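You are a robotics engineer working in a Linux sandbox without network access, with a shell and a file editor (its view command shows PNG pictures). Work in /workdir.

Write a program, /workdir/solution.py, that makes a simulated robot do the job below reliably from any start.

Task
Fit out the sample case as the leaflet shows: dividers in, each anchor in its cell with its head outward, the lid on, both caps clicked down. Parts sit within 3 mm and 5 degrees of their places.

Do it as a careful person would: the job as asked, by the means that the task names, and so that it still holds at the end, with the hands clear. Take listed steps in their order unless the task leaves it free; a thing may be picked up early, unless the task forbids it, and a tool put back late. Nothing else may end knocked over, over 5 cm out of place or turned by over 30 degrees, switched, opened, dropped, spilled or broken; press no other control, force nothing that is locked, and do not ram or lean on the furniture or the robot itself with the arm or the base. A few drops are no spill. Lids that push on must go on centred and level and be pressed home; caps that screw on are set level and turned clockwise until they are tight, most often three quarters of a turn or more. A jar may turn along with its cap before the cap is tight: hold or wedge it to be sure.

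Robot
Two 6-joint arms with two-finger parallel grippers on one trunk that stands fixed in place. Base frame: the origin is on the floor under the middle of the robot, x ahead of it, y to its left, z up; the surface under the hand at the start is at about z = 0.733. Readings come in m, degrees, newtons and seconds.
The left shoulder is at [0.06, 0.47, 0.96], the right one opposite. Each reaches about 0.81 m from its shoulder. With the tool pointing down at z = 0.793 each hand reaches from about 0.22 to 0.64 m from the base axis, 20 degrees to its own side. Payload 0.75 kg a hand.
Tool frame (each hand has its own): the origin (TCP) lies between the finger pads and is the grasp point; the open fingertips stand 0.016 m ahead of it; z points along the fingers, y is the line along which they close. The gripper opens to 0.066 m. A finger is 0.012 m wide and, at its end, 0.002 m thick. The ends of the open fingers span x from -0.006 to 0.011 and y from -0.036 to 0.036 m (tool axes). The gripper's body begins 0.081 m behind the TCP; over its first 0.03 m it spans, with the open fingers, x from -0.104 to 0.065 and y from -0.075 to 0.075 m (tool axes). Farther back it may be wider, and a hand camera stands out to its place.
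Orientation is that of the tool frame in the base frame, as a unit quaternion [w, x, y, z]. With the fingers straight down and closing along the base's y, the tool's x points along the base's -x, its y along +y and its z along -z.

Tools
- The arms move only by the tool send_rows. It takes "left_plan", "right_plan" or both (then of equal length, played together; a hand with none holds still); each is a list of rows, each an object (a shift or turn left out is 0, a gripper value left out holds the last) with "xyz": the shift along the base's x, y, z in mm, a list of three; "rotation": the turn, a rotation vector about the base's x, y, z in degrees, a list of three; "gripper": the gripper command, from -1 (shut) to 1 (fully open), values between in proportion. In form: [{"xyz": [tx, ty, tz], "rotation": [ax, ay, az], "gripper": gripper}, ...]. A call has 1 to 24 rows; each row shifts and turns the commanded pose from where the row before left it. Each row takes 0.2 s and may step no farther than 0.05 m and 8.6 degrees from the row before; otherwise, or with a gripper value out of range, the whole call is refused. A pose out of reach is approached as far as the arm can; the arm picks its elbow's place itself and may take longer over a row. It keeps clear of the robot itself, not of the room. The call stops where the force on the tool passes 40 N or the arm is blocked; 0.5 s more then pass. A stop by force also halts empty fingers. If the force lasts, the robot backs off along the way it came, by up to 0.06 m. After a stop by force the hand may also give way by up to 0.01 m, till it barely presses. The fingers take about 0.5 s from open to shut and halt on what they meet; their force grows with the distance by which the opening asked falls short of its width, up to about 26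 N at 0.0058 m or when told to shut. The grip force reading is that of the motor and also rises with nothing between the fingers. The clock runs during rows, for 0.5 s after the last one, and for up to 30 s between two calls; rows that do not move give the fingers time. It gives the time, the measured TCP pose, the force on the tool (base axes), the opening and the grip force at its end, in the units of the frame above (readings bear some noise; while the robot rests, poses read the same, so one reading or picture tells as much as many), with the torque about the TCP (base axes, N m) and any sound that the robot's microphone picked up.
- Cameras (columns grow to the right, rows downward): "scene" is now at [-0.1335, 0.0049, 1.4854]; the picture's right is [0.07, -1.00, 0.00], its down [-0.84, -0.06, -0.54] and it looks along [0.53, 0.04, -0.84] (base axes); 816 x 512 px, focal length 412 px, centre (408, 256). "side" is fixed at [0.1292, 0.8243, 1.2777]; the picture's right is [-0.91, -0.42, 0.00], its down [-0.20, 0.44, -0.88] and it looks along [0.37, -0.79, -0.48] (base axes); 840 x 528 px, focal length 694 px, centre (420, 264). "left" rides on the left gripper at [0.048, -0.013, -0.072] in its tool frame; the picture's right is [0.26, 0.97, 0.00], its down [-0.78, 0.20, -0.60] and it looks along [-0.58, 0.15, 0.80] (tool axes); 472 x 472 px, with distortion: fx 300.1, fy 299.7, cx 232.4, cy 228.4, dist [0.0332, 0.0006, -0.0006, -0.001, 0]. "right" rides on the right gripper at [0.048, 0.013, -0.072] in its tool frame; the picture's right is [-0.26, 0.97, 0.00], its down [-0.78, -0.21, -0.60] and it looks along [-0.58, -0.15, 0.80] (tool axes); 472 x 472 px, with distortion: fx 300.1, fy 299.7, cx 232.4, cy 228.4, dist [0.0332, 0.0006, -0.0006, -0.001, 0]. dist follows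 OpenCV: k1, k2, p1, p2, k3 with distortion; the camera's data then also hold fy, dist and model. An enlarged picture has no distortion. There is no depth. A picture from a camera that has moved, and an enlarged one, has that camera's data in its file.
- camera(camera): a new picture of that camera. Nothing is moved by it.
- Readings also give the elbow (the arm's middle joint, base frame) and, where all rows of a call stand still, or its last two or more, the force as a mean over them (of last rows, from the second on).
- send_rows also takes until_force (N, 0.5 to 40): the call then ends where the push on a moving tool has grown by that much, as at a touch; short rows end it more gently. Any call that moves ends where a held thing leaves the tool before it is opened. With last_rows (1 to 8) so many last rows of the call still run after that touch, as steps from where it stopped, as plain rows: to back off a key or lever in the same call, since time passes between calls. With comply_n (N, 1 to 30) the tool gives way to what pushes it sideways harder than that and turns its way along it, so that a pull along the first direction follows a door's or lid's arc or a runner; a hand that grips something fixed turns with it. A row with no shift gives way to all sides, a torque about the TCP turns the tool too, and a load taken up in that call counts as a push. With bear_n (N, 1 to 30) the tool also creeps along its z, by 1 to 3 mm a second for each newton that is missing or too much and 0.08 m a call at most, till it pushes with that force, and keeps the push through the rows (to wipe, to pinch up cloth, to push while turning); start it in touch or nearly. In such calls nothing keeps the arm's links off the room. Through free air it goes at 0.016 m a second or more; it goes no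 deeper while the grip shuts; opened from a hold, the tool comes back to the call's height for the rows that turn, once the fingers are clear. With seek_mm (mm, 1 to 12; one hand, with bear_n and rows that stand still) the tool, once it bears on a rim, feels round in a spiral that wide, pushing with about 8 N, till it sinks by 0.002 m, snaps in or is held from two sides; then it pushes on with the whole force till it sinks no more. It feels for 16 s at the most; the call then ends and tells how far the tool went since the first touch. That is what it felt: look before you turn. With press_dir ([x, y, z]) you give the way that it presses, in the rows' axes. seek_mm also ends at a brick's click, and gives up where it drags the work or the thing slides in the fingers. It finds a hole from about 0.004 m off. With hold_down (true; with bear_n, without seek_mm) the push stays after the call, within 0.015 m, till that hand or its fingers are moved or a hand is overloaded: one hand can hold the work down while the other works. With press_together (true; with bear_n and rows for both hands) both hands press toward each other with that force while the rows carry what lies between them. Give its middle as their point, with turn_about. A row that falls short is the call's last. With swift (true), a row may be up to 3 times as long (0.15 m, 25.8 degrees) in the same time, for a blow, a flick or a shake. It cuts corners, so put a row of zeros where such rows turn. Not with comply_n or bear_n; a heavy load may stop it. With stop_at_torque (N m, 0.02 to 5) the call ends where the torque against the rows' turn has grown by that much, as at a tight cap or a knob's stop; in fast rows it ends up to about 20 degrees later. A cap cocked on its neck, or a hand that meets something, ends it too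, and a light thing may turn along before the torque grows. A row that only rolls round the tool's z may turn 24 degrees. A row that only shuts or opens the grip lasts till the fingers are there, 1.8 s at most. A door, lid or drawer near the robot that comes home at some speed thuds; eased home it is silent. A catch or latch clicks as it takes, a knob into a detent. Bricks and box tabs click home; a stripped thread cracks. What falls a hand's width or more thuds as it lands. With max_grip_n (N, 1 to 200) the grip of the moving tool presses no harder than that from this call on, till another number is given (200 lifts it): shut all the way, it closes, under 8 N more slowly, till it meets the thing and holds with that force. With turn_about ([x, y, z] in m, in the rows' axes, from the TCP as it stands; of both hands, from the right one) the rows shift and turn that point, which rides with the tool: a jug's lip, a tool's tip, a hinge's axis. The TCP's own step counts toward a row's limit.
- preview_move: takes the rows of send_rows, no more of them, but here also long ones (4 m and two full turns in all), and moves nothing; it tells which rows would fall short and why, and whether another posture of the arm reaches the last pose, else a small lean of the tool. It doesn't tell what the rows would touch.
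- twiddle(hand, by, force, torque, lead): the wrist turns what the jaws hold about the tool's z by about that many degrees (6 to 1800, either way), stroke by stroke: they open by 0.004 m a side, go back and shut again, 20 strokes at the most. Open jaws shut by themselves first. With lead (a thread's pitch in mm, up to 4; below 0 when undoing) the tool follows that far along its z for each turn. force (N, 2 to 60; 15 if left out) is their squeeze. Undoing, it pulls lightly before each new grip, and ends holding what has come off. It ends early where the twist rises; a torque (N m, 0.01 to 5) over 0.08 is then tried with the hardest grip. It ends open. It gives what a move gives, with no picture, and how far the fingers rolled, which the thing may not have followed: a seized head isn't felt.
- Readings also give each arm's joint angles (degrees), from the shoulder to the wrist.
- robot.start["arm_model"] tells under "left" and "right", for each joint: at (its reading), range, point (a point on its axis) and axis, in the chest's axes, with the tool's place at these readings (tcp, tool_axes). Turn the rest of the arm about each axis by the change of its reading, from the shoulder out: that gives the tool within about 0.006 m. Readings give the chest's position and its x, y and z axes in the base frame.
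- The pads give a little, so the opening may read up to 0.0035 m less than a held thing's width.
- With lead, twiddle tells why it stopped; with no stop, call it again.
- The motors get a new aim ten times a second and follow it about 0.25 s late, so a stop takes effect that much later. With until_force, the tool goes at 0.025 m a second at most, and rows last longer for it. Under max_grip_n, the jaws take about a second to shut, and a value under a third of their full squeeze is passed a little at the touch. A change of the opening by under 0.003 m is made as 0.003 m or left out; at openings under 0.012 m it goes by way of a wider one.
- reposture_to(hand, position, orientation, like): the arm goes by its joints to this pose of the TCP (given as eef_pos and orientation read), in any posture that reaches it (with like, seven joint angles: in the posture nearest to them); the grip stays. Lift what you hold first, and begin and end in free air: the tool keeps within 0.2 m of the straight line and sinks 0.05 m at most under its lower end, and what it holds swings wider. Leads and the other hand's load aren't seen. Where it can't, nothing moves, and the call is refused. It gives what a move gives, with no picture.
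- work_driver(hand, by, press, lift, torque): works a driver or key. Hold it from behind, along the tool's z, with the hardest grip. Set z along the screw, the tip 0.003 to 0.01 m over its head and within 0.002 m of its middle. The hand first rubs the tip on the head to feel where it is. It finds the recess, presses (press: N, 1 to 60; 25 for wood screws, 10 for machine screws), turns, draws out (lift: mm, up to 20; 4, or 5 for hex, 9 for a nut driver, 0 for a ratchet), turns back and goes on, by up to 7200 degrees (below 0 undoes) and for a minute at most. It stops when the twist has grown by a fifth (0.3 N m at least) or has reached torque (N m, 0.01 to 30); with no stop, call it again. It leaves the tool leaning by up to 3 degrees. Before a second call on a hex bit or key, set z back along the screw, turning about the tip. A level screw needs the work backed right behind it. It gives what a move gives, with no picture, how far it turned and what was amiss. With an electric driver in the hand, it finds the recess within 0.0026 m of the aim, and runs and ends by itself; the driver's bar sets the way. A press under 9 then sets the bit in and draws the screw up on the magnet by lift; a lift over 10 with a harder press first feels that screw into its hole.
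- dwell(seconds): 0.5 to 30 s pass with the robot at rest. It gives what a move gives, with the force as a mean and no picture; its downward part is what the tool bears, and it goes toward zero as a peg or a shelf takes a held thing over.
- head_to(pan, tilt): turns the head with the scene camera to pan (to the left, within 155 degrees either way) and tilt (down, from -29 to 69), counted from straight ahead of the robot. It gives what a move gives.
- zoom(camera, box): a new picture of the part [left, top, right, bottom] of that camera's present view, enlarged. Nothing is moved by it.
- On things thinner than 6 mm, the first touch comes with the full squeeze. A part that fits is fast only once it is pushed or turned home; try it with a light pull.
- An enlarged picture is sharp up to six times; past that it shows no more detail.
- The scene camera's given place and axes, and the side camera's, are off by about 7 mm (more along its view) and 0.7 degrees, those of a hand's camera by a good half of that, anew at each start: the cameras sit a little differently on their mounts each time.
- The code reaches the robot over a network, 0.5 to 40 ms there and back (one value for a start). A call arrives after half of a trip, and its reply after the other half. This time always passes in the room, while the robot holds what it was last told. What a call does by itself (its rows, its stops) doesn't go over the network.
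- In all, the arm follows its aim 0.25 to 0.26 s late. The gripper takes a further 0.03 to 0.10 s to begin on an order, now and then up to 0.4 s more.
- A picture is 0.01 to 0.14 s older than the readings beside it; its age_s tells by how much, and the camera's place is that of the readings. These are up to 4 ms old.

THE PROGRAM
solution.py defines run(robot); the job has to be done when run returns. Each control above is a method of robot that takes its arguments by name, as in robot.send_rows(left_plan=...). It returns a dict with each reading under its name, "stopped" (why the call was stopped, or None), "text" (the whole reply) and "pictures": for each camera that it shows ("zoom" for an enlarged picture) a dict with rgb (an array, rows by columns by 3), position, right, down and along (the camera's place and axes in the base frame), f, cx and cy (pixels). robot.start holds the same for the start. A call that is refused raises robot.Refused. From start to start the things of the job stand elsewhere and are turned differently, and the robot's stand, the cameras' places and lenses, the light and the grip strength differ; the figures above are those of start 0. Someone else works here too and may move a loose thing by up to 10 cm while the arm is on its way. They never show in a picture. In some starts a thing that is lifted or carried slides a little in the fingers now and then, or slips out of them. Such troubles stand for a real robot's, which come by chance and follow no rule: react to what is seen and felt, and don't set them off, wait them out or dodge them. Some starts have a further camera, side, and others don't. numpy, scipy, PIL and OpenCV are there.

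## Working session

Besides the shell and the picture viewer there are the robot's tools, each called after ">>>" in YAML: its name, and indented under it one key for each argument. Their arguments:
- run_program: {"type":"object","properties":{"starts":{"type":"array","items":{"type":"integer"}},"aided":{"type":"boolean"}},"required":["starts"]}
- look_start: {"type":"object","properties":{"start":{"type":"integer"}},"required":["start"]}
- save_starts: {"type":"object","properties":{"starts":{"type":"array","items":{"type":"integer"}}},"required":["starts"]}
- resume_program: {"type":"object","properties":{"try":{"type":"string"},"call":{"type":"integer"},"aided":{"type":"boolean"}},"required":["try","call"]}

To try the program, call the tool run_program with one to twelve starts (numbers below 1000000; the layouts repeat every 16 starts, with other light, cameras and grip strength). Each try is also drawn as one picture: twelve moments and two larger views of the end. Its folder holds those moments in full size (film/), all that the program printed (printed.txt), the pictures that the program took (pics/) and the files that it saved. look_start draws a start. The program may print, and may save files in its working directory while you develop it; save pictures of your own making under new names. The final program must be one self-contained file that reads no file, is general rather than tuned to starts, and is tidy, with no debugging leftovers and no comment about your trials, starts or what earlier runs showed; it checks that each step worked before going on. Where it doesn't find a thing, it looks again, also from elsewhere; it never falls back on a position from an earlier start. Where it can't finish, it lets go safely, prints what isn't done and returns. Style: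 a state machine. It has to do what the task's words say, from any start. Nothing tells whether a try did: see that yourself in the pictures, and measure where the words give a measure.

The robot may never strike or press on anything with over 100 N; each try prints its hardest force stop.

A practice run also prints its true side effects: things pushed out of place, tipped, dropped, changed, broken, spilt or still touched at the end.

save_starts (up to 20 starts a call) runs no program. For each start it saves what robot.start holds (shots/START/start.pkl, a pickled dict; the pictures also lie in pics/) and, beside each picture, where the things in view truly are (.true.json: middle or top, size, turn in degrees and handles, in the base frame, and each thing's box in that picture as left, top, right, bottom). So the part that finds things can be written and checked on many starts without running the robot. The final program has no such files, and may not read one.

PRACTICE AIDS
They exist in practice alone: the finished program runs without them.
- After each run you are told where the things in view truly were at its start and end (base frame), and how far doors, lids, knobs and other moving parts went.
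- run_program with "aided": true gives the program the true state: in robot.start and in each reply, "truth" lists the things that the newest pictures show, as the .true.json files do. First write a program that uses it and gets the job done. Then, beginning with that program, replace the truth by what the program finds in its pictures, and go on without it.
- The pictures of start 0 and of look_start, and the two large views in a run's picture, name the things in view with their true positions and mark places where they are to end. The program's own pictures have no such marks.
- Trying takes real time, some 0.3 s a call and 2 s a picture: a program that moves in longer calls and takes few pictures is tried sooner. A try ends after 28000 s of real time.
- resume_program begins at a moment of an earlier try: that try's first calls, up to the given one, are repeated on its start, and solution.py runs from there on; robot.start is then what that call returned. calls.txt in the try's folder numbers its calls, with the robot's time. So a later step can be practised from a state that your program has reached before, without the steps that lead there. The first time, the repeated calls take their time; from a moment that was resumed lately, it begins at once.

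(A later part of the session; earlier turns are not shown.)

View /workdir/tmp/a.png

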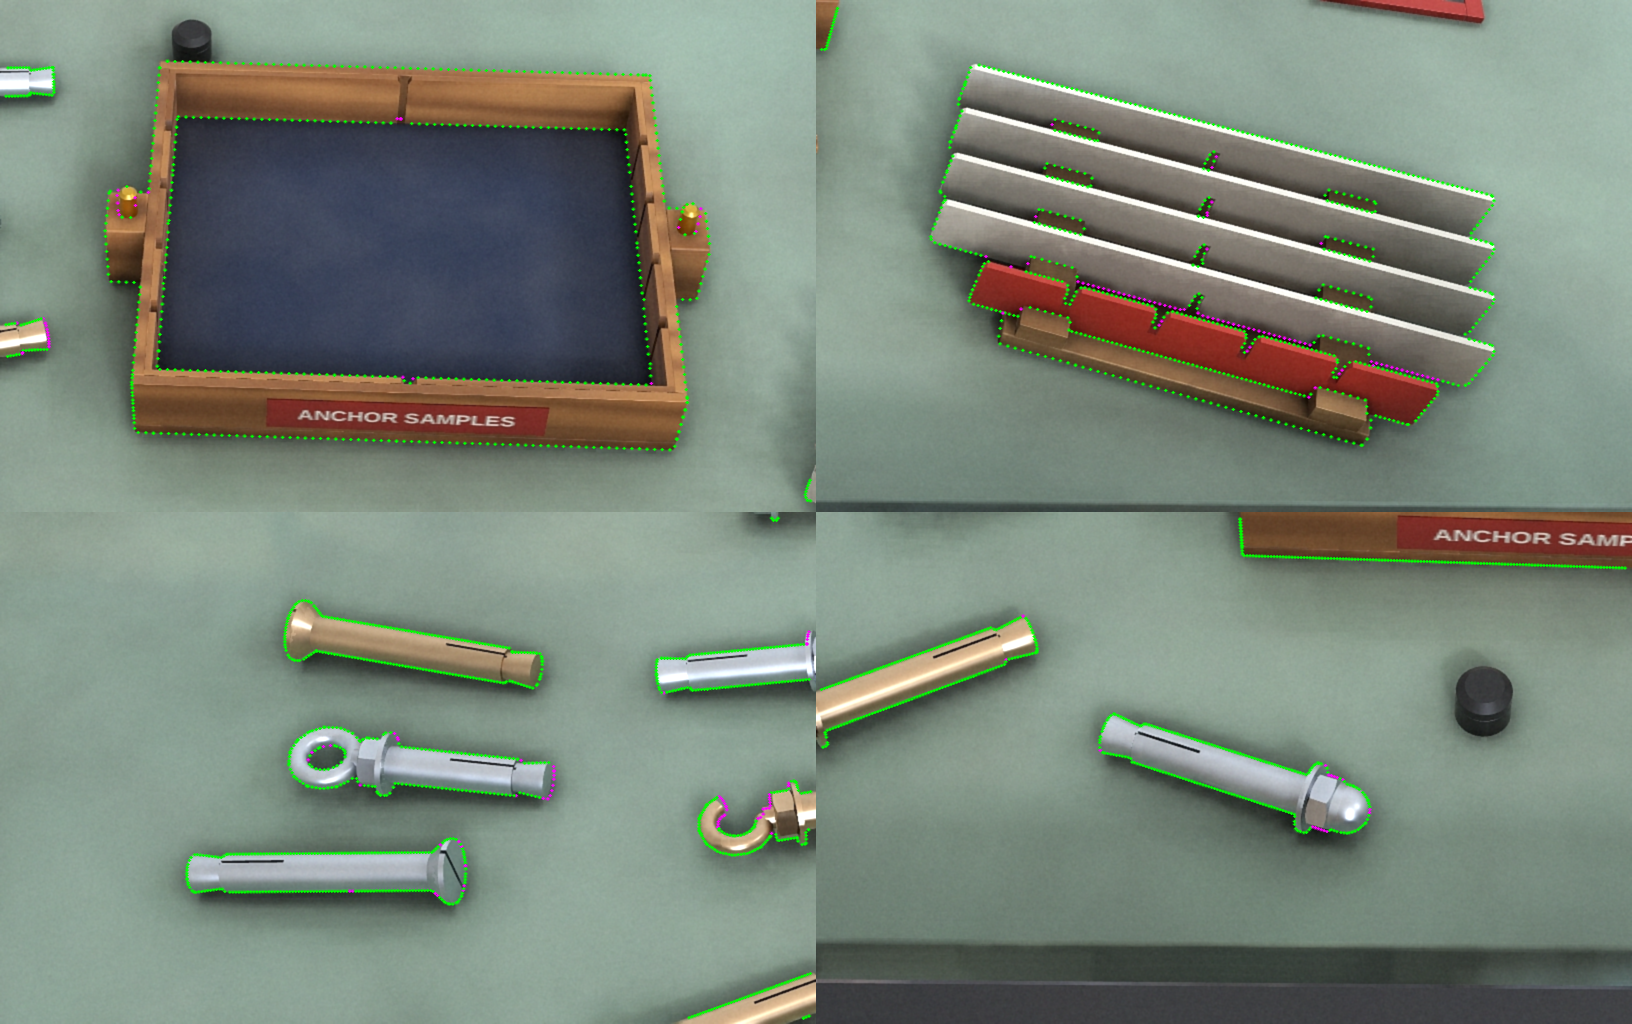

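```bash
cd /workdir && ls -la . src tmp runs && cat build.sh && cat src/10_head.py
```

```text
.:
total 100
drwxr-xr-x  8 agent agent  4096 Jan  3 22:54 .
drwxr-xr-x 22 root  root   4096 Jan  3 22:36 ..
-rwxr-xr-x  1 agent agent   169 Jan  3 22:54 build.sh
-rw-r--r--  1 agent agent 26387 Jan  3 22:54 core.py
-rw-r--r--  1 agent agent  1852 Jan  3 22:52 data.py
-rw-r--r--  1 agent agent  2581 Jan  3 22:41 explib.py
-rw-r--r--  1 agent agent  1162 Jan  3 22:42 kin.py
-rw-r--r--  1 agent agent   758 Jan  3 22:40 mont.py
drwxr-xr-x  2 agent agent  4096 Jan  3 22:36 pics
-rw-r--r--  1 agent agent  1059 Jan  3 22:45 plot.py
drwxr-xr-x 15 agent agent  4096 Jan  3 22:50 runs
drwxr-xr-x 18 agent agent  4096 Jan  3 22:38 shots
-rw-r--r--  1 agent agent  6632 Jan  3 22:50 solution.py
drwxr-xr-x  2 agent agent  4096 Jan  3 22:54 src
drwxr-xr-x  3 agent agent  4096 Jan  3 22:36 start0
drwxr-xr-x  2 agent agent  4096 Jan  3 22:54 tmp
-rw-r--r--  1 agent agent  1310 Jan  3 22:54 viz.py

runs:
total 60
drwxr-xr-x 15 agent agent 4096 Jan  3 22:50 .
drwxr-xr-x  8 agent agent 4096 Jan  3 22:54 ..
drwxr-xr-x  4 agent agent 4096 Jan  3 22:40 002_start0
drwxr-xr-x  4 agent agent 4096 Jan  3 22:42 003_start0
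drwxr-xr-x  4 agent agent 4096 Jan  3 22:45 004_start0
drwxr-xr-x  4 agent agent 4096 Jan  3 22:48 005_start0
drwxr-xr-x  4 agent agent 4096 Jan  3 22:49 006_start0
drwxr-xr-x  4 agent agent 4096 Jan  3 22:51 007_start0
drwxr-xr-x  4 agent agent 4096 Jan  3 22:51 007_start1
drwxr-xr-x  4 agent agent 4096 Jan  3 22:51 007_start2
drwxr-xr-x  4 agent agent 4096 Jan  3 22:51 007_start3
drwxr-xr-x  4 agent agent 4096 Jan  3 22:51 007_start4
drwxr-xr-x  4 agent agent 4096 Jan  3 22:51 007_start5
drwxr-xr-x  4 agent agent 4096 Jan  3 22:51 007_start6
drwxr-xr-x  4 agent agent 4096 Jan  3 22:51 007_start7

src:
total 40
drwxr-xr-x 2 agent agent  4096 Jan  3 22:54 .
drwxr-xr-x 8 agent agent  4096 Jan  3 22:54 ..
-rw-r--r-- 1 agent agent  2859 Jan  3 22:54 10_head.py
-rw-r--r-- 1 agent agent  9128 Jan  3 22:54 20_models.py
-rw-r--r-- 1 agent agent 14400 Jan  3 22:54 30_vision.py

tmp:
total 7228
drwxr-xr-x 2 agent agent    4096 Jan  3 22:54 .
drwxr-xr-x 8 agent agent    4096 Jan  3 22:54 ..
-rw-r--r-- 1 agent agent 1882820 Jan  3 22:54 a.png
-rw-r--r-- 1 agent agent     786 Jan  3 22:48 an1.py
-rw-r--r-- 1 agent agent    1221 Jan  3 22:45 an2.py
-rw-r--r-- 1 agent agent  352244 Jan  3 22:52 b.png
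-rw-r--r-- 1 agent agent 1319778 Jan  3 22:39 sc0.png
-rw-r--r-- 1 agent agent 1248652 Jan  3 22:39 sc1.png
-rw-r--r-- 1 agent agent 1288520 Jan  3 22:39 sc2.png
-rw-r--r-- 1 agent agent 1280109 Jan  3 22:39 sc3.png
-rw-r--r-- 1 agent agent    1055 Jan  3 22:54 t1.py
#!/bin/bash
cd /workdir; cat src/[0-9]*.py > core.py
if [ "$1" = dev ]; then cat core.py dev.py $2 > solution.py; elif [ "$1" = final ]; then cp core.py solution.py; fi
"""Fits out the anchor sample case: dividers, anchors, lid and caps.

Every part has a small solid model. Its outline is fitted to the camera pictures, which gives the poses of
the parts and of the hands in one table-level frame. The soft arms are steered by those poses.
Lengths are in mm; angles are in radians unless a name or docstring says degrees.
"""
import itertools

import cv2
import numpy as np
from scipy.optimize import linear_sum_assignment
from scipy.spatial import ConvexHull
from scipy.spatial.transform import Rotation

# ---------------------------------------------------------------------------------------------- poses

DEG = np.pi / 180
UP = np.array([0.0, 0.0, 1.0])


def pose_of(position=(0, 0, 0), axes=None):
    pose = np.eye(4)
    pose[:3, 3] = position
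    if axes is not None:
        pose[:3, :3] = axes
    return pose


def shift(x=0.0, y=0.0, z=0.0):
    return pose_of((x, y, z))


def rotation(vector):
    return cv2.Rodrigues(np.array(vector, float))[0]


def turn(x=0.0, y=0.0, z=0.0):
    return pose_of(axes=rotation((x, y, z)))


def rotvec(axes):
    return Rotation.from_matrix(axes[:3, :3]).as_rotvec()


def inverse(pose):
    return pose_of(-pose[:3, :3].T @ pose[:3, 3], pose[:3, :3].T)


def apply(pose, points):
    return np.asarray(points, float) @ pose[:3, :3].T + pose[:3, 3]


def difference(goal, pose):
    """The shift and the turn, both in the outer axes, that take pose to goal."""
    return np.r_[goal[:3, 3] - pose[:3, 3], rotvec(goal[:3, :3] @ pose[:3, :3].T)]


def moved(pose, step):
    """The counterpart of difference: moved(pose, difference(goal, pose)) is goal."""
    return pose_of(pose[:3, 3] + step[:3], rotation(step[3:]) @ pose[:3, :3])


def raised(pose, height):
    return shift(z=height) @ pose


def yaw_of(pose):
    return np.arctan2(pose[1, 0], pose[0, 0])


def wrap(angle):
    return (angle + np.pi) % (2 * np.pi) - np.pi


def norm(vector):
    return float(np.linalg.norm(vector))


def unit(vector):
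    return np.asarray(vector, float) / max(norm(vector), 1e-12)


def spread(x=0.0, y=0.0, z=0.0, rx=0.0, ry=0.0, rz=0.0):
    """Standard deviations or tolerances of a pose, given in mm and degrees."""
    return np.array([x, y, z, rx * DEG, ry * DEG, rz * DEG])


class Frame:
    """A pose that is counted from a parent frame, or from the table if it has none."""

    def __init__(self, pose=None, parent=None):
        self.pose = np.eye(4) if pose is None else pose
        self.parent = parent

    def world(self):
        return self.pose if self.parent is None else self.parent.world() @ self.pose

    def place(self, world, parent=None):
        self.parent = parent
        self.pose = world if parent is None else inverse(parent.world()) @ world

    def lineage(self):
        return [self] + ([] if self.parent is None else self.parent.lineage())
```

```bash
cd /workdir && cat src/20_models.py src/30_vision.py
```

```text
# --------------------------------------------------------------------------------------------- models

TABLE, WOOD, FELT, RED, WHITE, BLACK, GOLD, SILVER, BRASS, RACK, UNKNOWN = range(11)

CASE_X, CASE_Y, WALL = 117.5, 96.5, 8.0
FLOOR, RIM = 6.0, 36.0
PIN_X, PIN_TOP = 126.5, 50.0
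CROSS_HALF, LONG_HALF, DIVIDER_HEIGHT = 91.0, 112.0, 29.0
GROOVES = (-54.0, -18.0, 18.0, 54.0)
RACK_PITCH, RACK_FLOOR = 26.0, 9.0
LID_X, LID_Y, LID_FRAME, LID_HEIGHT, LID_PANE = 135.5, 96.5, 7.0, 5.0, 4.0
HANDLE_X, HANDLE_Y, HANDLE_TOP = 5.0, 30.0, 24.0
CAP_RADIUS, CAP_HEIGHT = 10.0, 18.0
SLEEVE_RADIUS, WASHER_RADIUS = 7.0, 12.0
FINGERTIP = 16.0

# The leaflet's plan, seen from the labelled side: x to the right, y to the back.
CELL_X = {GOLD: -55.5, SILVER: 55.5}
CELL_Y = {"eye": 72.0, "hook": 36.0, "dome": 0.0, "stud": -36.0, "countersunk": -72.0}
METAL_NAME = {GOLD: "gold", SILVER: "silver"}
WASHER_AT = {"eye": 11.5, "hook": 11.5, "dome": 27.0, "stud": 31.0, "countersunk": 47.0}


class Shape:
    """A union of convex pieces, each given as (colour, corner points)."""

    def __init__(self, pieces):
        points, planes, edges, first_plane, middles = [], [], [], [], []
        for number, (_, corners) in enumerate(pieces):
            hull = ConvexHull(corners)
            _, first, face = np.unique(hull.equations.round(4) + 0.0, axis=0, return_index=True,
                                       return_inverse=True)
            face = face.ravel() + len(planes)
            for here, corner in itertools.product(range(len(face)), range(3)):
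                there = hull.neighbors[here, corner]
                if here < there and face[here] != face[there]:
                    ends = np.delete(hull.simplices[here], corner) + len(points)
                    edges.append([*ends, face[here], face[there], number])
            first_plane.append(len(planes))
            planes.extend(hull.equations[first])
            points.extend(corners)
            middles.append(np.mean(corners, axis=0))
        self.points, self.planes, self.edges = np.array(points, float), np.array(planes), np.array(edges)
        self.first_plane, self.middles = np.array(first_plane), np.array(middles)
        self.colours = np.array([colour for colour, _ in pieces])
        self.pieces = [np.array(corners, float) for _, corners in pieces]
        self.low, self.high = self.points.min(axis=0), self.points.max(axis=0)

    def hit(self, origin, rays):
        """How far along each ray the shape is met (inf if it isn't), and the colour there."""
        depth, colour = np.full(len(rays), np.inf), np.zeros(len(rays), int)
        rays = np.where(np.abs(rays) < 1e-9, 1e-9, rays)
        a, b = (self.low - origin) / rays, (self.high - origin) / rays
        near = np.flatnonzero(np.minimum(a, b).max(axis=1) <= np.maximum(a, b).min(axis=1))
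        if len(near):
            rate = (rays[near] @ self.planes[:, :3].T + 1e-12).astype(np.float32)
            reach = -(self.planes[:, :3] @ origin + self.planes[:, 3]).astype(np.float32) / rate
            enter = np.maximum.reduceat(np.where(rate < 0, reach, -np.inf), self.first_plane, axis=1)
            leave = np.minimum.reduceat(np.where(rate > 0, reach, np.inf), self.first_plane, axis=1)
            enter[(enter > leave) | (enter < 1.0)] = np.inf
            depth[near], colour[near] = enter.min(axis=1), self.colours[enter.argmin(axis=1)]
        return depth, colour


class Body(Frame):
    """A thing with a shape."""

    def __init__(self, name, shape, pose=None, parent=None):
        super().__init__(pose, parent)
        self.name, self.shape = name, shape


def box(xs, ys, zs):
    return np.array(list(itertools.product(xs, ys, zs)), float)


def lathe(profile, axis, sides=20):
    """A solid of revolution about x (axis 0) or z (axis 2), from (height, radius) pairs."""
    angles = np.arange(sides) * 2 * np.pi / sides
    grow = 2 / (1 + np.cos(np.pi / sides)) if sides > 6 else 1.0
    rings = [[h, grow * r * np.cos(a), grow * r * np.sin(a)] for h, r in profile for a in angles]
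    return np.roll(rings, axis, axis=1)


def plate(outline):
    return np.array([[x, y, z] for x, z in outline for y in (-1.5, 1.5)], float)


def case_shape():
    inner_x, inner_y, heights = CASE_X - WALL, CASE_Y - WALL, (FLOOR, RIM)
    pieces = [(WOOD, box((-CASE_X, CASE_X), (-CASE_Y, CASE_Y), (0, FLOOR - 0.1))),
              (FELT, box((-inner_x - 3, inner_x + 3), (-inner_y - 3, inner_y + 3), (1, FLOOR)))]
    stops = (-inner_y - 5,) + GROOVES + (inner_y + 5,)
    for s in (-1, 1):
        pieces += [(WOOD, box((-CASE_X, CASE_X), (s * (inner_y + 3), s * CASE_Y), heights)),
                   (WOOD, box((s * (inner_x + 3), s * CASE_X), (-CASE_Y, CASE_Y), heights)),
                   (WOOD, box((s * CASE_X, s * (PIN_X + 9)), (-12, 12), (0, RIM))),
                   (BRASS, lathe([(RIM, 4), (PIN_TOP - 1.5, 4), (PIN_TOP, 2.5)], 2) + [s * PIN_X, 0, 0])]
        pieces += [(WOOD, box((t * 1.9, t * inner_x), (s * inner_y, s * (inner_y + 3)), heights))
                   for t in (-1, 1)]
        pieces += [(WOOD, box((s * inner_x, s * (inner_x + 3)), (a + 1.9, b - 1.9), heights))
                   for a, b in zip(stops, stops[1:])]
    return Shape(pieces)


def divider_shape(colour, half, slots, slots_up):
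    """A divider along x, with the middle of its lower edge at the origin."""
    top, middle = DIVIDER_HEIGHT, DIVIDER_HEIGHT / 2
    outlines = [[(-half, middle), (-half, 1.5), (1.5 - half, 0), (half - 1.5, 0), (half, 1.5), (half, middle)]]
    stops = (-half - 1.9,) + slots + (half + 1.9,)
    for a, b in zip(stops, stops[1:]):
        a, b = a + 1.9, b - 1.9
        outlines.append([(a, middle), (a, top - 2.5), (a + 1.5, top), (b - 1.5, top), (b, top - 2.5), (b, middle)])
    return Shape([(colour, plate([(x, z if slots_up else top - z) for x, z in outline])) for outline in outlines])


def rack_shape():
    """The rack's slots run along x; the cross divider's slot lies at its -y end."""
    pieces = [(RACK, box((-75, 75), (-64, 64), (0, RACK_FLOOR)))]
    stops = [-66] + [RACK_PITCH * i for i in range(-2, 3)] + [66]
    for x, (a, b) in itertools.product((-60, 60), zip(stops, stops[1:])):
        pieces.append((RACK, box((x - 10, x + 10), (a + 2, b - 2), (RACK_FLOOR, RACK_FLOOR + 9))))
    return Shape(pieces)


def lid_shape():
    pieces = [(BLACK, box((-HANDLE_X, HANDLE_X), (-HANDLE_Y, HANDLE_Y), (LID_PANE, HANDLE_TOP)))]
    for s in (-1, 1):
        pieces.append((RED, box((-LID_X, LID_X), (s * (LID_Y - LID_FRAME), s * LID_Y), (0, LID_HEIGHT))))
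        pieces += [(RED, box((s * (LID_X - LID_FRAME), s * LID_X), (t * 14, t * LID_Y), (0, LID_HEIGHT)))
                   for t in (-1, 1)]
    return Shape(pieces)


def cap_shape():
    return Shape([(BLACK, lathe([(0, CAP_RADIUS), (CAP_HEIGHT - 2.5, CAP_RADIUS), (CAP_HEIGHT, 7)], 2, 32))])


def anchor_shape(metal, head):
    """An anchor along x, with its middle at the origin and its head toward +x."""
    at, tail = WASHER_AT[head], -49.5 if head in ("eye", "hook") else -49.0
    solids = [lathe([(tail, SLEEVE_RADIUS), (tail + 12, 5.5)], 0),
              lathe([(tail + 12, SLEEVE_RADIUS), (at, SLEEVE_RADIUS)], 0)]
    if head == "countersunk":
        solids.append(lathe([(at - 6, SLEEVE_RADIUS), (at, WASHER_RADIUS), (at + 2, WASHER_RADIUS)], 0))
    else:
        solids += [lathe([(at, WASHER_RADIUS), (at + 2.2, WASHER_RADIUS)], 0),
                   lathe([(at + 2.2, 9.0), (at + 10, 9.0)], 0, 12)]
    if head == "stud":
        solids.append(lathe([(41, 4.7), (47.5, 4.7), (49, 3.5)], 0, 12))
    elif head == "dome":
        solids.append(lathe([(37, 8), (41, 8), (44, 7.4), (46.6, 5.7), (48.4, 3.1), (49, 0.8)], 0, 12))
    elif head != "countersunk":
        solids.append(lathe([(21, 3.5), (25, 3.5)], 0, 8))
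        section = lathe([(0, 3.5)], 0, 10) + [0, -10.5, 0]
        angles = np.linspace(-70, 170, 11) if head == "hook" else np.linspace(0, 360, 16)
        rings = [apply(shift(x=35.5) @ turn(z=(a + 90) * DEG), section) for a in angles]
        solids += [np.vstack(pair) for pair in zip(rings, rings[1:])]
    return Shape([(metal, solid) for solid in solids])


def lying_anchor(head):
    """The pose of an anchor that rests on its tail and its washer, over the spot under its middle."""
    slope = (WASHER_RADIUS - SLEEVE_RADIUS) / (WASHER_AT[head] + 49)
    return shift(z=SLEEVE_RADIUS + 49 * slope) @ turn(y=-np.arctan(slope))


def finger_shape(side, colour, margin=0.0):
    """A finger in the tool's axes, with the inner edge of its tip at y = 0."""
    sections = [(-margin, 5.2, 0.0, 1.5), (52, 23.9, 5.0, 25.9)]
    if margin:
        sections += [(62, 31, 6.0, 29), (80, 31, 7.5, 29)]
    return Shape([(colour, np.vstack([box((-x - margin, x + margin), (side * (a - margin), side * (b + margin)),
                                          [FINGERTIP - h]) for h, x, a, b in sections]))])


def palm_shape():
    return Shape([(UNKNOWN, box((-22, 22), (-78, 78), (-95, -66))),
                  (UNKNOWN, box((-38, 38), (-30, 30), (-225, -90))),
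                  (UNKNOWN, box((-118, -30), (-24, 24), (-132, -86)))])


# --------------------------------------------------------------------------------------------- vision

# Per colour, counted from the table's green: mean log(red / green), log(blue / green) and log(brightness),
# their standard deviations, and the correlation of the first two.
PALETTE = np.array([
    [0.00, 0.00, -0.10, 0.030, 0.030, 0.35, 0.0],
    [0.47, -0.30, -0.15, 0.070, 0.080, 0.45, -0.5],
    [0.06, 0.33, -0.70, 0.050, 0.070, 0.45, -0.4],
    [1.00, 0.03, -0.30, 0.200, 0.090, 0.45, -0.2],
    [0.15, 0.05, 0.10, 0.040, 0.050, 0.45, -0.3],
    [0.12, 0.12, -1.00, 0.050, 0.060, 0.40, 0.0],
    [0.28, -0.16, 0.00, 0.090, 0.090, 0.50, -0.4],
    [0.09, 0.13, 0.15, 0.050, 0.060, 0.45, 0.5],
    [0.40, -0.90, -0.10, 0.120, 0.350, 0.50, -0.3],
    [0.37, -0.20, -0.70, 0.090, 0.120, 0.55, -0.6],
])
TABLE_TINT = np.array([-0.125, -0.085])
EDGE_MARGIN = 3


def tints(rgb):
    """log(red / green), log(blue / green) and log(brightness)."""
    logs = np.log(rgb + 8.0)
    return np.stack([logs[..., 0] - logs[..., 1], logs[..., 2] - logs[..., 1],
                     np.log(rgb.mean(axis=-1) + 8.0)], axis=-1)


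def unlikeness(tint, colour):
    """The squared distance of tints from a colour of the palette, in standard deviations."""
    model = PALETTE[colour].astype(np.float32)
    z, rho = (tint - model[..., :3]) / model[..., 3:6], model[..., 6]
    return (z[..., 0] ** 2 - 2 * rho * z[..., 0] * z[..., 1] + z[..., 1] ** 2) / (1 - rho ** 2) + z[..., 2] ** 2


class Camera(Frame):
    """A camera's frame (x right, y down, z ahead) and the tint in which it sees the table."""

    def __init__(self, name, picture, pose, parent=None):
        super().__init__(pose, parent)
        self.name, self.f = name, picture["f"]
        self.centre = np.array([picture["cx"], picture["cy"]])
        self.size = np.array(picture["rgb"].shape[1::-1])
        self.table_tint = np.r_[TABLE_TINT, np.log(125.0)]

    def box_around(self, points):
        """The part of the camera's full view that holds the points, or None if they are out of view."""
        local = apply(inverse(self.world()), points)
        pixels = local[:, :2] / np.maximum(local[:, 2:], 10) * self.f + self.centre
        low, high = np.maximum(pixels.min(axis=0), 0), np.minimum(pixels.max(axis=0), self.size)
        if np.any(high <= low):
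            return None
        half = self.size * np.max(np.r_[(high - low) / self.size, 1 / 6]) / 2
        middle = np.clip((low + high) / 2, half, self.size - half)
        return [int(round(v)) for v in np.r_[middle - half, middle + half]]


def given_pose(picture):
    """The camera's pose in the base frame, as the robot tells it."""
    axes = np.column_stack([picture["right"], picture["down"], picture["along"]])
    return pose_of(np.array(picture["position"]) * 1000, Rotation.from_matrix(axes).as_matrix())


class View:
    """A picture without distortion, and the camera that took it."""

    def __init__(self, camera, picture):
        self.camera, self.f = camera, picture["f"]
        self.centre = np.array([picture["cx"], picture["cy"]]) - 0.5
        self.rgb = cv2.GaussianBlur(np.asarray(picture["rgb"], np.float32), (0, 0), 0.7)
        self.size = np.array(self.rgb.shape[1::-1])
        self.table_tint = camera.table_tint = self.find_table_tint(camera.table_tint)

    def find_table_tint(self, guess):
        tint = tints(cv2.resize(self.rgb, None, fx=0.125, fy=0.125, interpolation=cv2.INTER_AREA)).reshape(-1, 3)
        tint = tint[(tint[:, 0] + tint[:, 1] < -0.10) & (tint[:, 2] > np.log(45))]
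        for radius in (0.10, 0.05, 0.03):
            near = np.linalg.norm(tint[:, :2] - guess[:2], axis=1) < radius
            if near.sum() > 60:
                guess = np.median(tint[near], axis=0)
        return guess

    def tints(self, rgb):
        return tints(rgb) - self.table_tint.astype(np.float32)

    def pixels(self, local):
        return local[..., :2] / np.maximum(local[..., 2:], 1e-3) * self.f + self.centre

    def project(self, points):
        return self.pixels(apply(inverse(self.camera.world()), points))

    def rays(self, pixels):
        return np.column_stack([(pixels - self.centre) / self.f, np.ones(len(pixels))])

    def contains(self, pixels, margin=0):
        return np.all((pixels >= margin) & (pixels <= self.size - 1 - margin), axis=-1)

    def sample(self, pixels):
        pixels = pixels.astype(np.float32)
        return cv2.remap(self.rgb, pixels[..., 0], pixels[..., 1], cv2.INTER_LINEAR, borderMode=cv2.BORDER_REPLICATE)

    def cast(self, pixels, bodies):
        """The depth and the colour that the models predict at the pixels."""
        rays, eye = self.rays(pixels), self.camera.world()
        depth, colour = np.full(len(rays), np.inf), np.full(len(rays), TABLE)
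        for body in bodies:
            local = inverse(body.world()) @ eye
            its_depth, its_colour = body.shape.hit(local[:3, 3], rays @ local[:3, :3].T)
            nearer = its_depth < depth
            depth[nearer], colour[nearer] = its_depth[nearer], its_colour[nearer]
        return depth, colour

    def silhouette(self, body, count):
        """Points spread along the silhouettes of a body's pieces (camera frame), and their outward normals."""
        shape, local = body.shape, inverse(self.camera.world()) @ body.world()
        facing = shape.planes @ inverse(local)[:, 3] > 0
        edges = shape.edges[facing[shape.edges[:, 2]] != facing[shape.edges[:, 3]]]
        a, b = apply(local, shape.points[edges[:, 0]]), apply(local, shape.points[edges[:, 1]])
        across = np.cross(a, b)
        across *= -np.sign(np.sum(across * apply(local, shape.middles[edges[:, 4]]), axis=1))[:, None]
        low, high = (5 - self.centre) / self.f, (self.size - 6 - self.centre) / self.f
        walls = np.array([[1, 0, -low[0]], [0, 1, -low[1]], [-1, 0, high[0]], [0, -1, high[1]]])
        at_a, rate = a @ walls.T, (b - a) @ walls.T + 1e-12
        begin = np.maximum(np.where(rate > 0, -at_a / rate, 0).max(axis=1), 0)
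        end = np.minimum(np.where(rate < 0, -at_a / rate, 1).min(axis=1), 1)
        seen = end > begin
        a, b, across = (a + (b - a) * begin[:, None])[seen], (a + (b - a) * end[:, None])[seen], across[seen]
        lengths = np.linalg.norm(self.pixels(b) - self.pixels(a), axis=1)
        spacing, ends = max(3.0, lengths.sum() / count), np.cumsum(lengths)
        marks = np.arange(spacing / 2, lengths.sum() - 1e-6, spacing)
        edge = np.searchsorted(ends, marks)
        share = ((ends[edge] - marks) / lengths[edge])[:, None]
        weight_a, weight_b = share / a[edge, 2:], (1 - share) / b[edge, 2:]
        normals = across[edge, :2] / (np.linalg.norm(across[edge, :2], axis=1, keepdims=True) + 1e-12)
        return (a[edge] * weight_a + b[edge] * weight_b) / (weight_a + weight_b), normals


class Outline:
    """The places where a view should show a body's edge, and the matching edges that it shows near them."""

    def __init__(self, view, body, bodies, reach):
        self.view, self.body, self.reach = view, body, int(np.ceil(reach))
        local, normals = view.silhouette(body, 1600 if len(body.shape.pieces) > 20 else 450)
        pixels = view.pixels(local)
        probes = [pixels + normals * offset for offset in (-EDGE_MARGIN, 0.4, EDGE_MARGIN + 1)]
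        depth, colour = (v.reshape(3, -1) for v in view.cast(np.vstack(probes), bodies))
        keep = ((depth[1] > local[:, 2] * (1 - 2 / view.f) - 0.5) & (colour[1] == colour[2])
                & (colour[0] != colour[2]) & np.isin(colour[0], body.shape.colours) & (colour[2] != UNKNOWN))
        self.points = apply(inverse(body.world()) @ view.camera.world(), local[keep])
        self.pixels, self.normals = pixels[keep], normals[keep]
        self.inside, self.outside = colour[0, keep], colour[2, keep]
        self.count = int(keep.sum())
        self.offsets, self.quality = self.find_edges() if self.count else (None, None)
        self.misfit = np.full(self.count, np.inf)

    def find_edges(self):
        """Along each normal, the offsets of the three likeliest edges, and how likely they are."""
        margin, steps = EDGE_MARGIN, np.arange(-self.reach - EDGE_MARGIN, self.reach + EDGE_MARGIN + 1)
        line = self.pixels[:, None] + steps[None, :, None] * self.normals[:, None]
        along = (self.normals[:, ::-1] * [1, -1])[:, None]
        rgb = np.mean([self.view.sample(line + along * k) for k in (-1.5, 0, 1.5)], axis=0)
        tint = self.view.tints(rgb)
        as_inside, as_outside = unlikeness(tint, self.inside[:, None]), unlikeness(tint, self.outside[:, None])
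        inward = 1 / (1 + ((as_inside + 3) / (as_outside + 3)) ** 2)
        match = ((inward / (1 + (as_inside / 30) ** 2))[:, :-2 * margin]
                 * ((1 - inward) / (1 + (as_outside / 30) ** 2))[:, 2 * margin:])
        change = rgb[:, 2:] - rgb[:, :-2]
        change = np.linalg.norm(change - 0.7 * change.mean(axis=2, keepdims=True), axis=2)
        before, here, after = (change[:, margin - 1 + k:change.shape[1] - margin + 1 + k] for k in (-1, 0, 1))
        score = match * ((here >= before) & (here > after)) * here / (here + 6)
        best = np.argsort(-score, axis=1)[:, :3]
        fraction = (after - before) / (2 * np.maximum(2 * here - before - after, 1e-6))
        return best - self.reach + np.take_along_axis(fraction, best, 1), np.take_along_axis(score, best, 1)

    def common_shift(self):
        """The offsets along the normals under the one shift in the picture that suits the most edges."""
        width = max(1.5, self.reach / 7)
        steps = np.arange(-7, 8) * self.reach / 7
        shifts = np.array([s for s in itertools.product(steps, steps) if norm(s) <= self.reach + 0.1])
        offsets = shifts @ self.normals.T
        votes = (self.quality / (1 + ((self.offsets - offsets[..., None]) / width) ** 2)).max(axis=2).sum(axis=1)
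        return offsets[np.argmax(votes * (1 - 0.15 * np.linalg.norm(shifts, axis=1) / self.reach))]

    def equations(self, frames, width, expected=0.0):
        """The misfits in pixels, their weights, and how they change with small motions of the frames."""
        view, eye = self.view, self.view.camera.world()
        world = apply(self.body.world(), self.points)
        local = apply(inverse(eye), world)
        misfits = self.offsets - np.sum((view.pixels(local) - self.pixels) * self.normals, axis=1)[:, None]
        weights = self.quality * (self.quality > 0.08) / (1 + ((misfits.T - expected).T / width) ** 2) ** 2
        pick = np.arange(self.count), weights.argmax(axis=1)
        self.misfit = np.where(weights[pick] > 0, misfits[pick], np.inf)
        slope = np.column_stack([self.normals, -np.sum(self.normals * local[:, :2], axis=1) / local[:, 2]])
        slope = (slope * view.f / local[:, 2:]) @ eye[:3, :3].T
        rows = np.zeros((self.count, 6 * len(frames)))
        for i, frame in enumerate(frames):
            sign = (frame in self.body.lineage()) - (frame in view.camera.lineage())
            if sign:
                pose = frame.world()
                rows[:, 6 * i:6 * i + 3] = sign * slope @ pose[:3, :3]
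                rows[:, 6 * i + 3:6 * i + 6] = sign * np.cross(world - pose[:3, 3], slope) @ pose[:3, :3]
        return misfits[pick], weights[pick], rows


class Fit:
    """Moves the free frames until the targets' outlines lie on the edges that the views show.

    free gives for each such frame how far it may be off, as standard deviations in its own axes.
    bodies are all that may be in the pictures. reach is how far off an edge is sought, in mm at the target.
    """

    def __init__(self, views, targets, bodies, free, reach):
        self.frames = list(free)
        self.before = [frame.pose for frame in self.frames]
        self.stiffness = 1 / np.maximum(np.concatenate([free[frame] for frame in self.frames]), 1e-6) ** 2
        self.information = np.diag(self.stiffness)
        reaches = [reach]
        while reaches[-1] > 1.6:
            reaches.append(reaches[-1] / 3)
        for stage, distance in enumerate(reaches):
            outlines = (Outline(view, body, bodies, self.in_pixels(distance, view, body))
                        for view in views for body in targets)
            self.outlines = [outline for outline in outlines if outline.count >= 4]
            if stage == 0 and reach > 2:
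                self.step(0.3, [outline.common_shift() for outline in self.outlines])
            for width in (0.4, 0.25, 0.15, 0.1):
                self.step(width)

    @staticmethod
    def in_pixels(distance, view, body):
        depth = norm(body.world()[:3, 3] - view.camera.world()[:3, 3])
        return np.clip(distance * view.f / max(depth, 90), 4, 70)

    def step(self, width, expected=None):
        local = [difference(inverse(before) @ frame.pose, np.eye(4)) for frame, before in zip(self.frames, self.before)]
        matrix, vector = np.diag(self.stiffness), -self.stiffness * np.concatenate(local)
        for i, outline in enumerate(self.outlines):
            misfits, weights, rows = outline.equations(self.frames, max(1.2, width * outline.reach),
                                                       0.0 if expected is None else expected[i])
            matrix += rows.T @ (rows * weights[:, None])
            vector += rows.T @ (weights * misfits)
        self.information = matrix
        for frame, change in zip(self.frames, np.linalg.solve(matrix, vector).reshape(-1, 6)):
            frame.pose = frame.pose @ moved(np.eye(4), change)

    def misfits(self, body=None, camera=None):
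        return np.concatenate([np.zeros(0)] + [o.misfit for o in self.outlines
                                               if body in (None, o.body) and camera in (None, o.view.camera)])

    def matches(self, body=None, camera=None):
        """How many points of the outline lie on an edge."""
        return int(np.sum(np.abs(self.misfits(body, camera)) < 1.5))

    def share(self, body=None, camera=None):
        """The share of the outline that lies on an edge."""
        return self.matches(body, camera) / max(len(self.misfits(body, camera)), 10)

    def covariance(self, frame):
        at = 6 * self.frames.index(frame)
        return np.linalg.inv(self.information)[at:at + 6, at:at + 6]

    def undo(self):
        for frame, pose in zip(self.frames, self.before):
            frame.pose = pose
```

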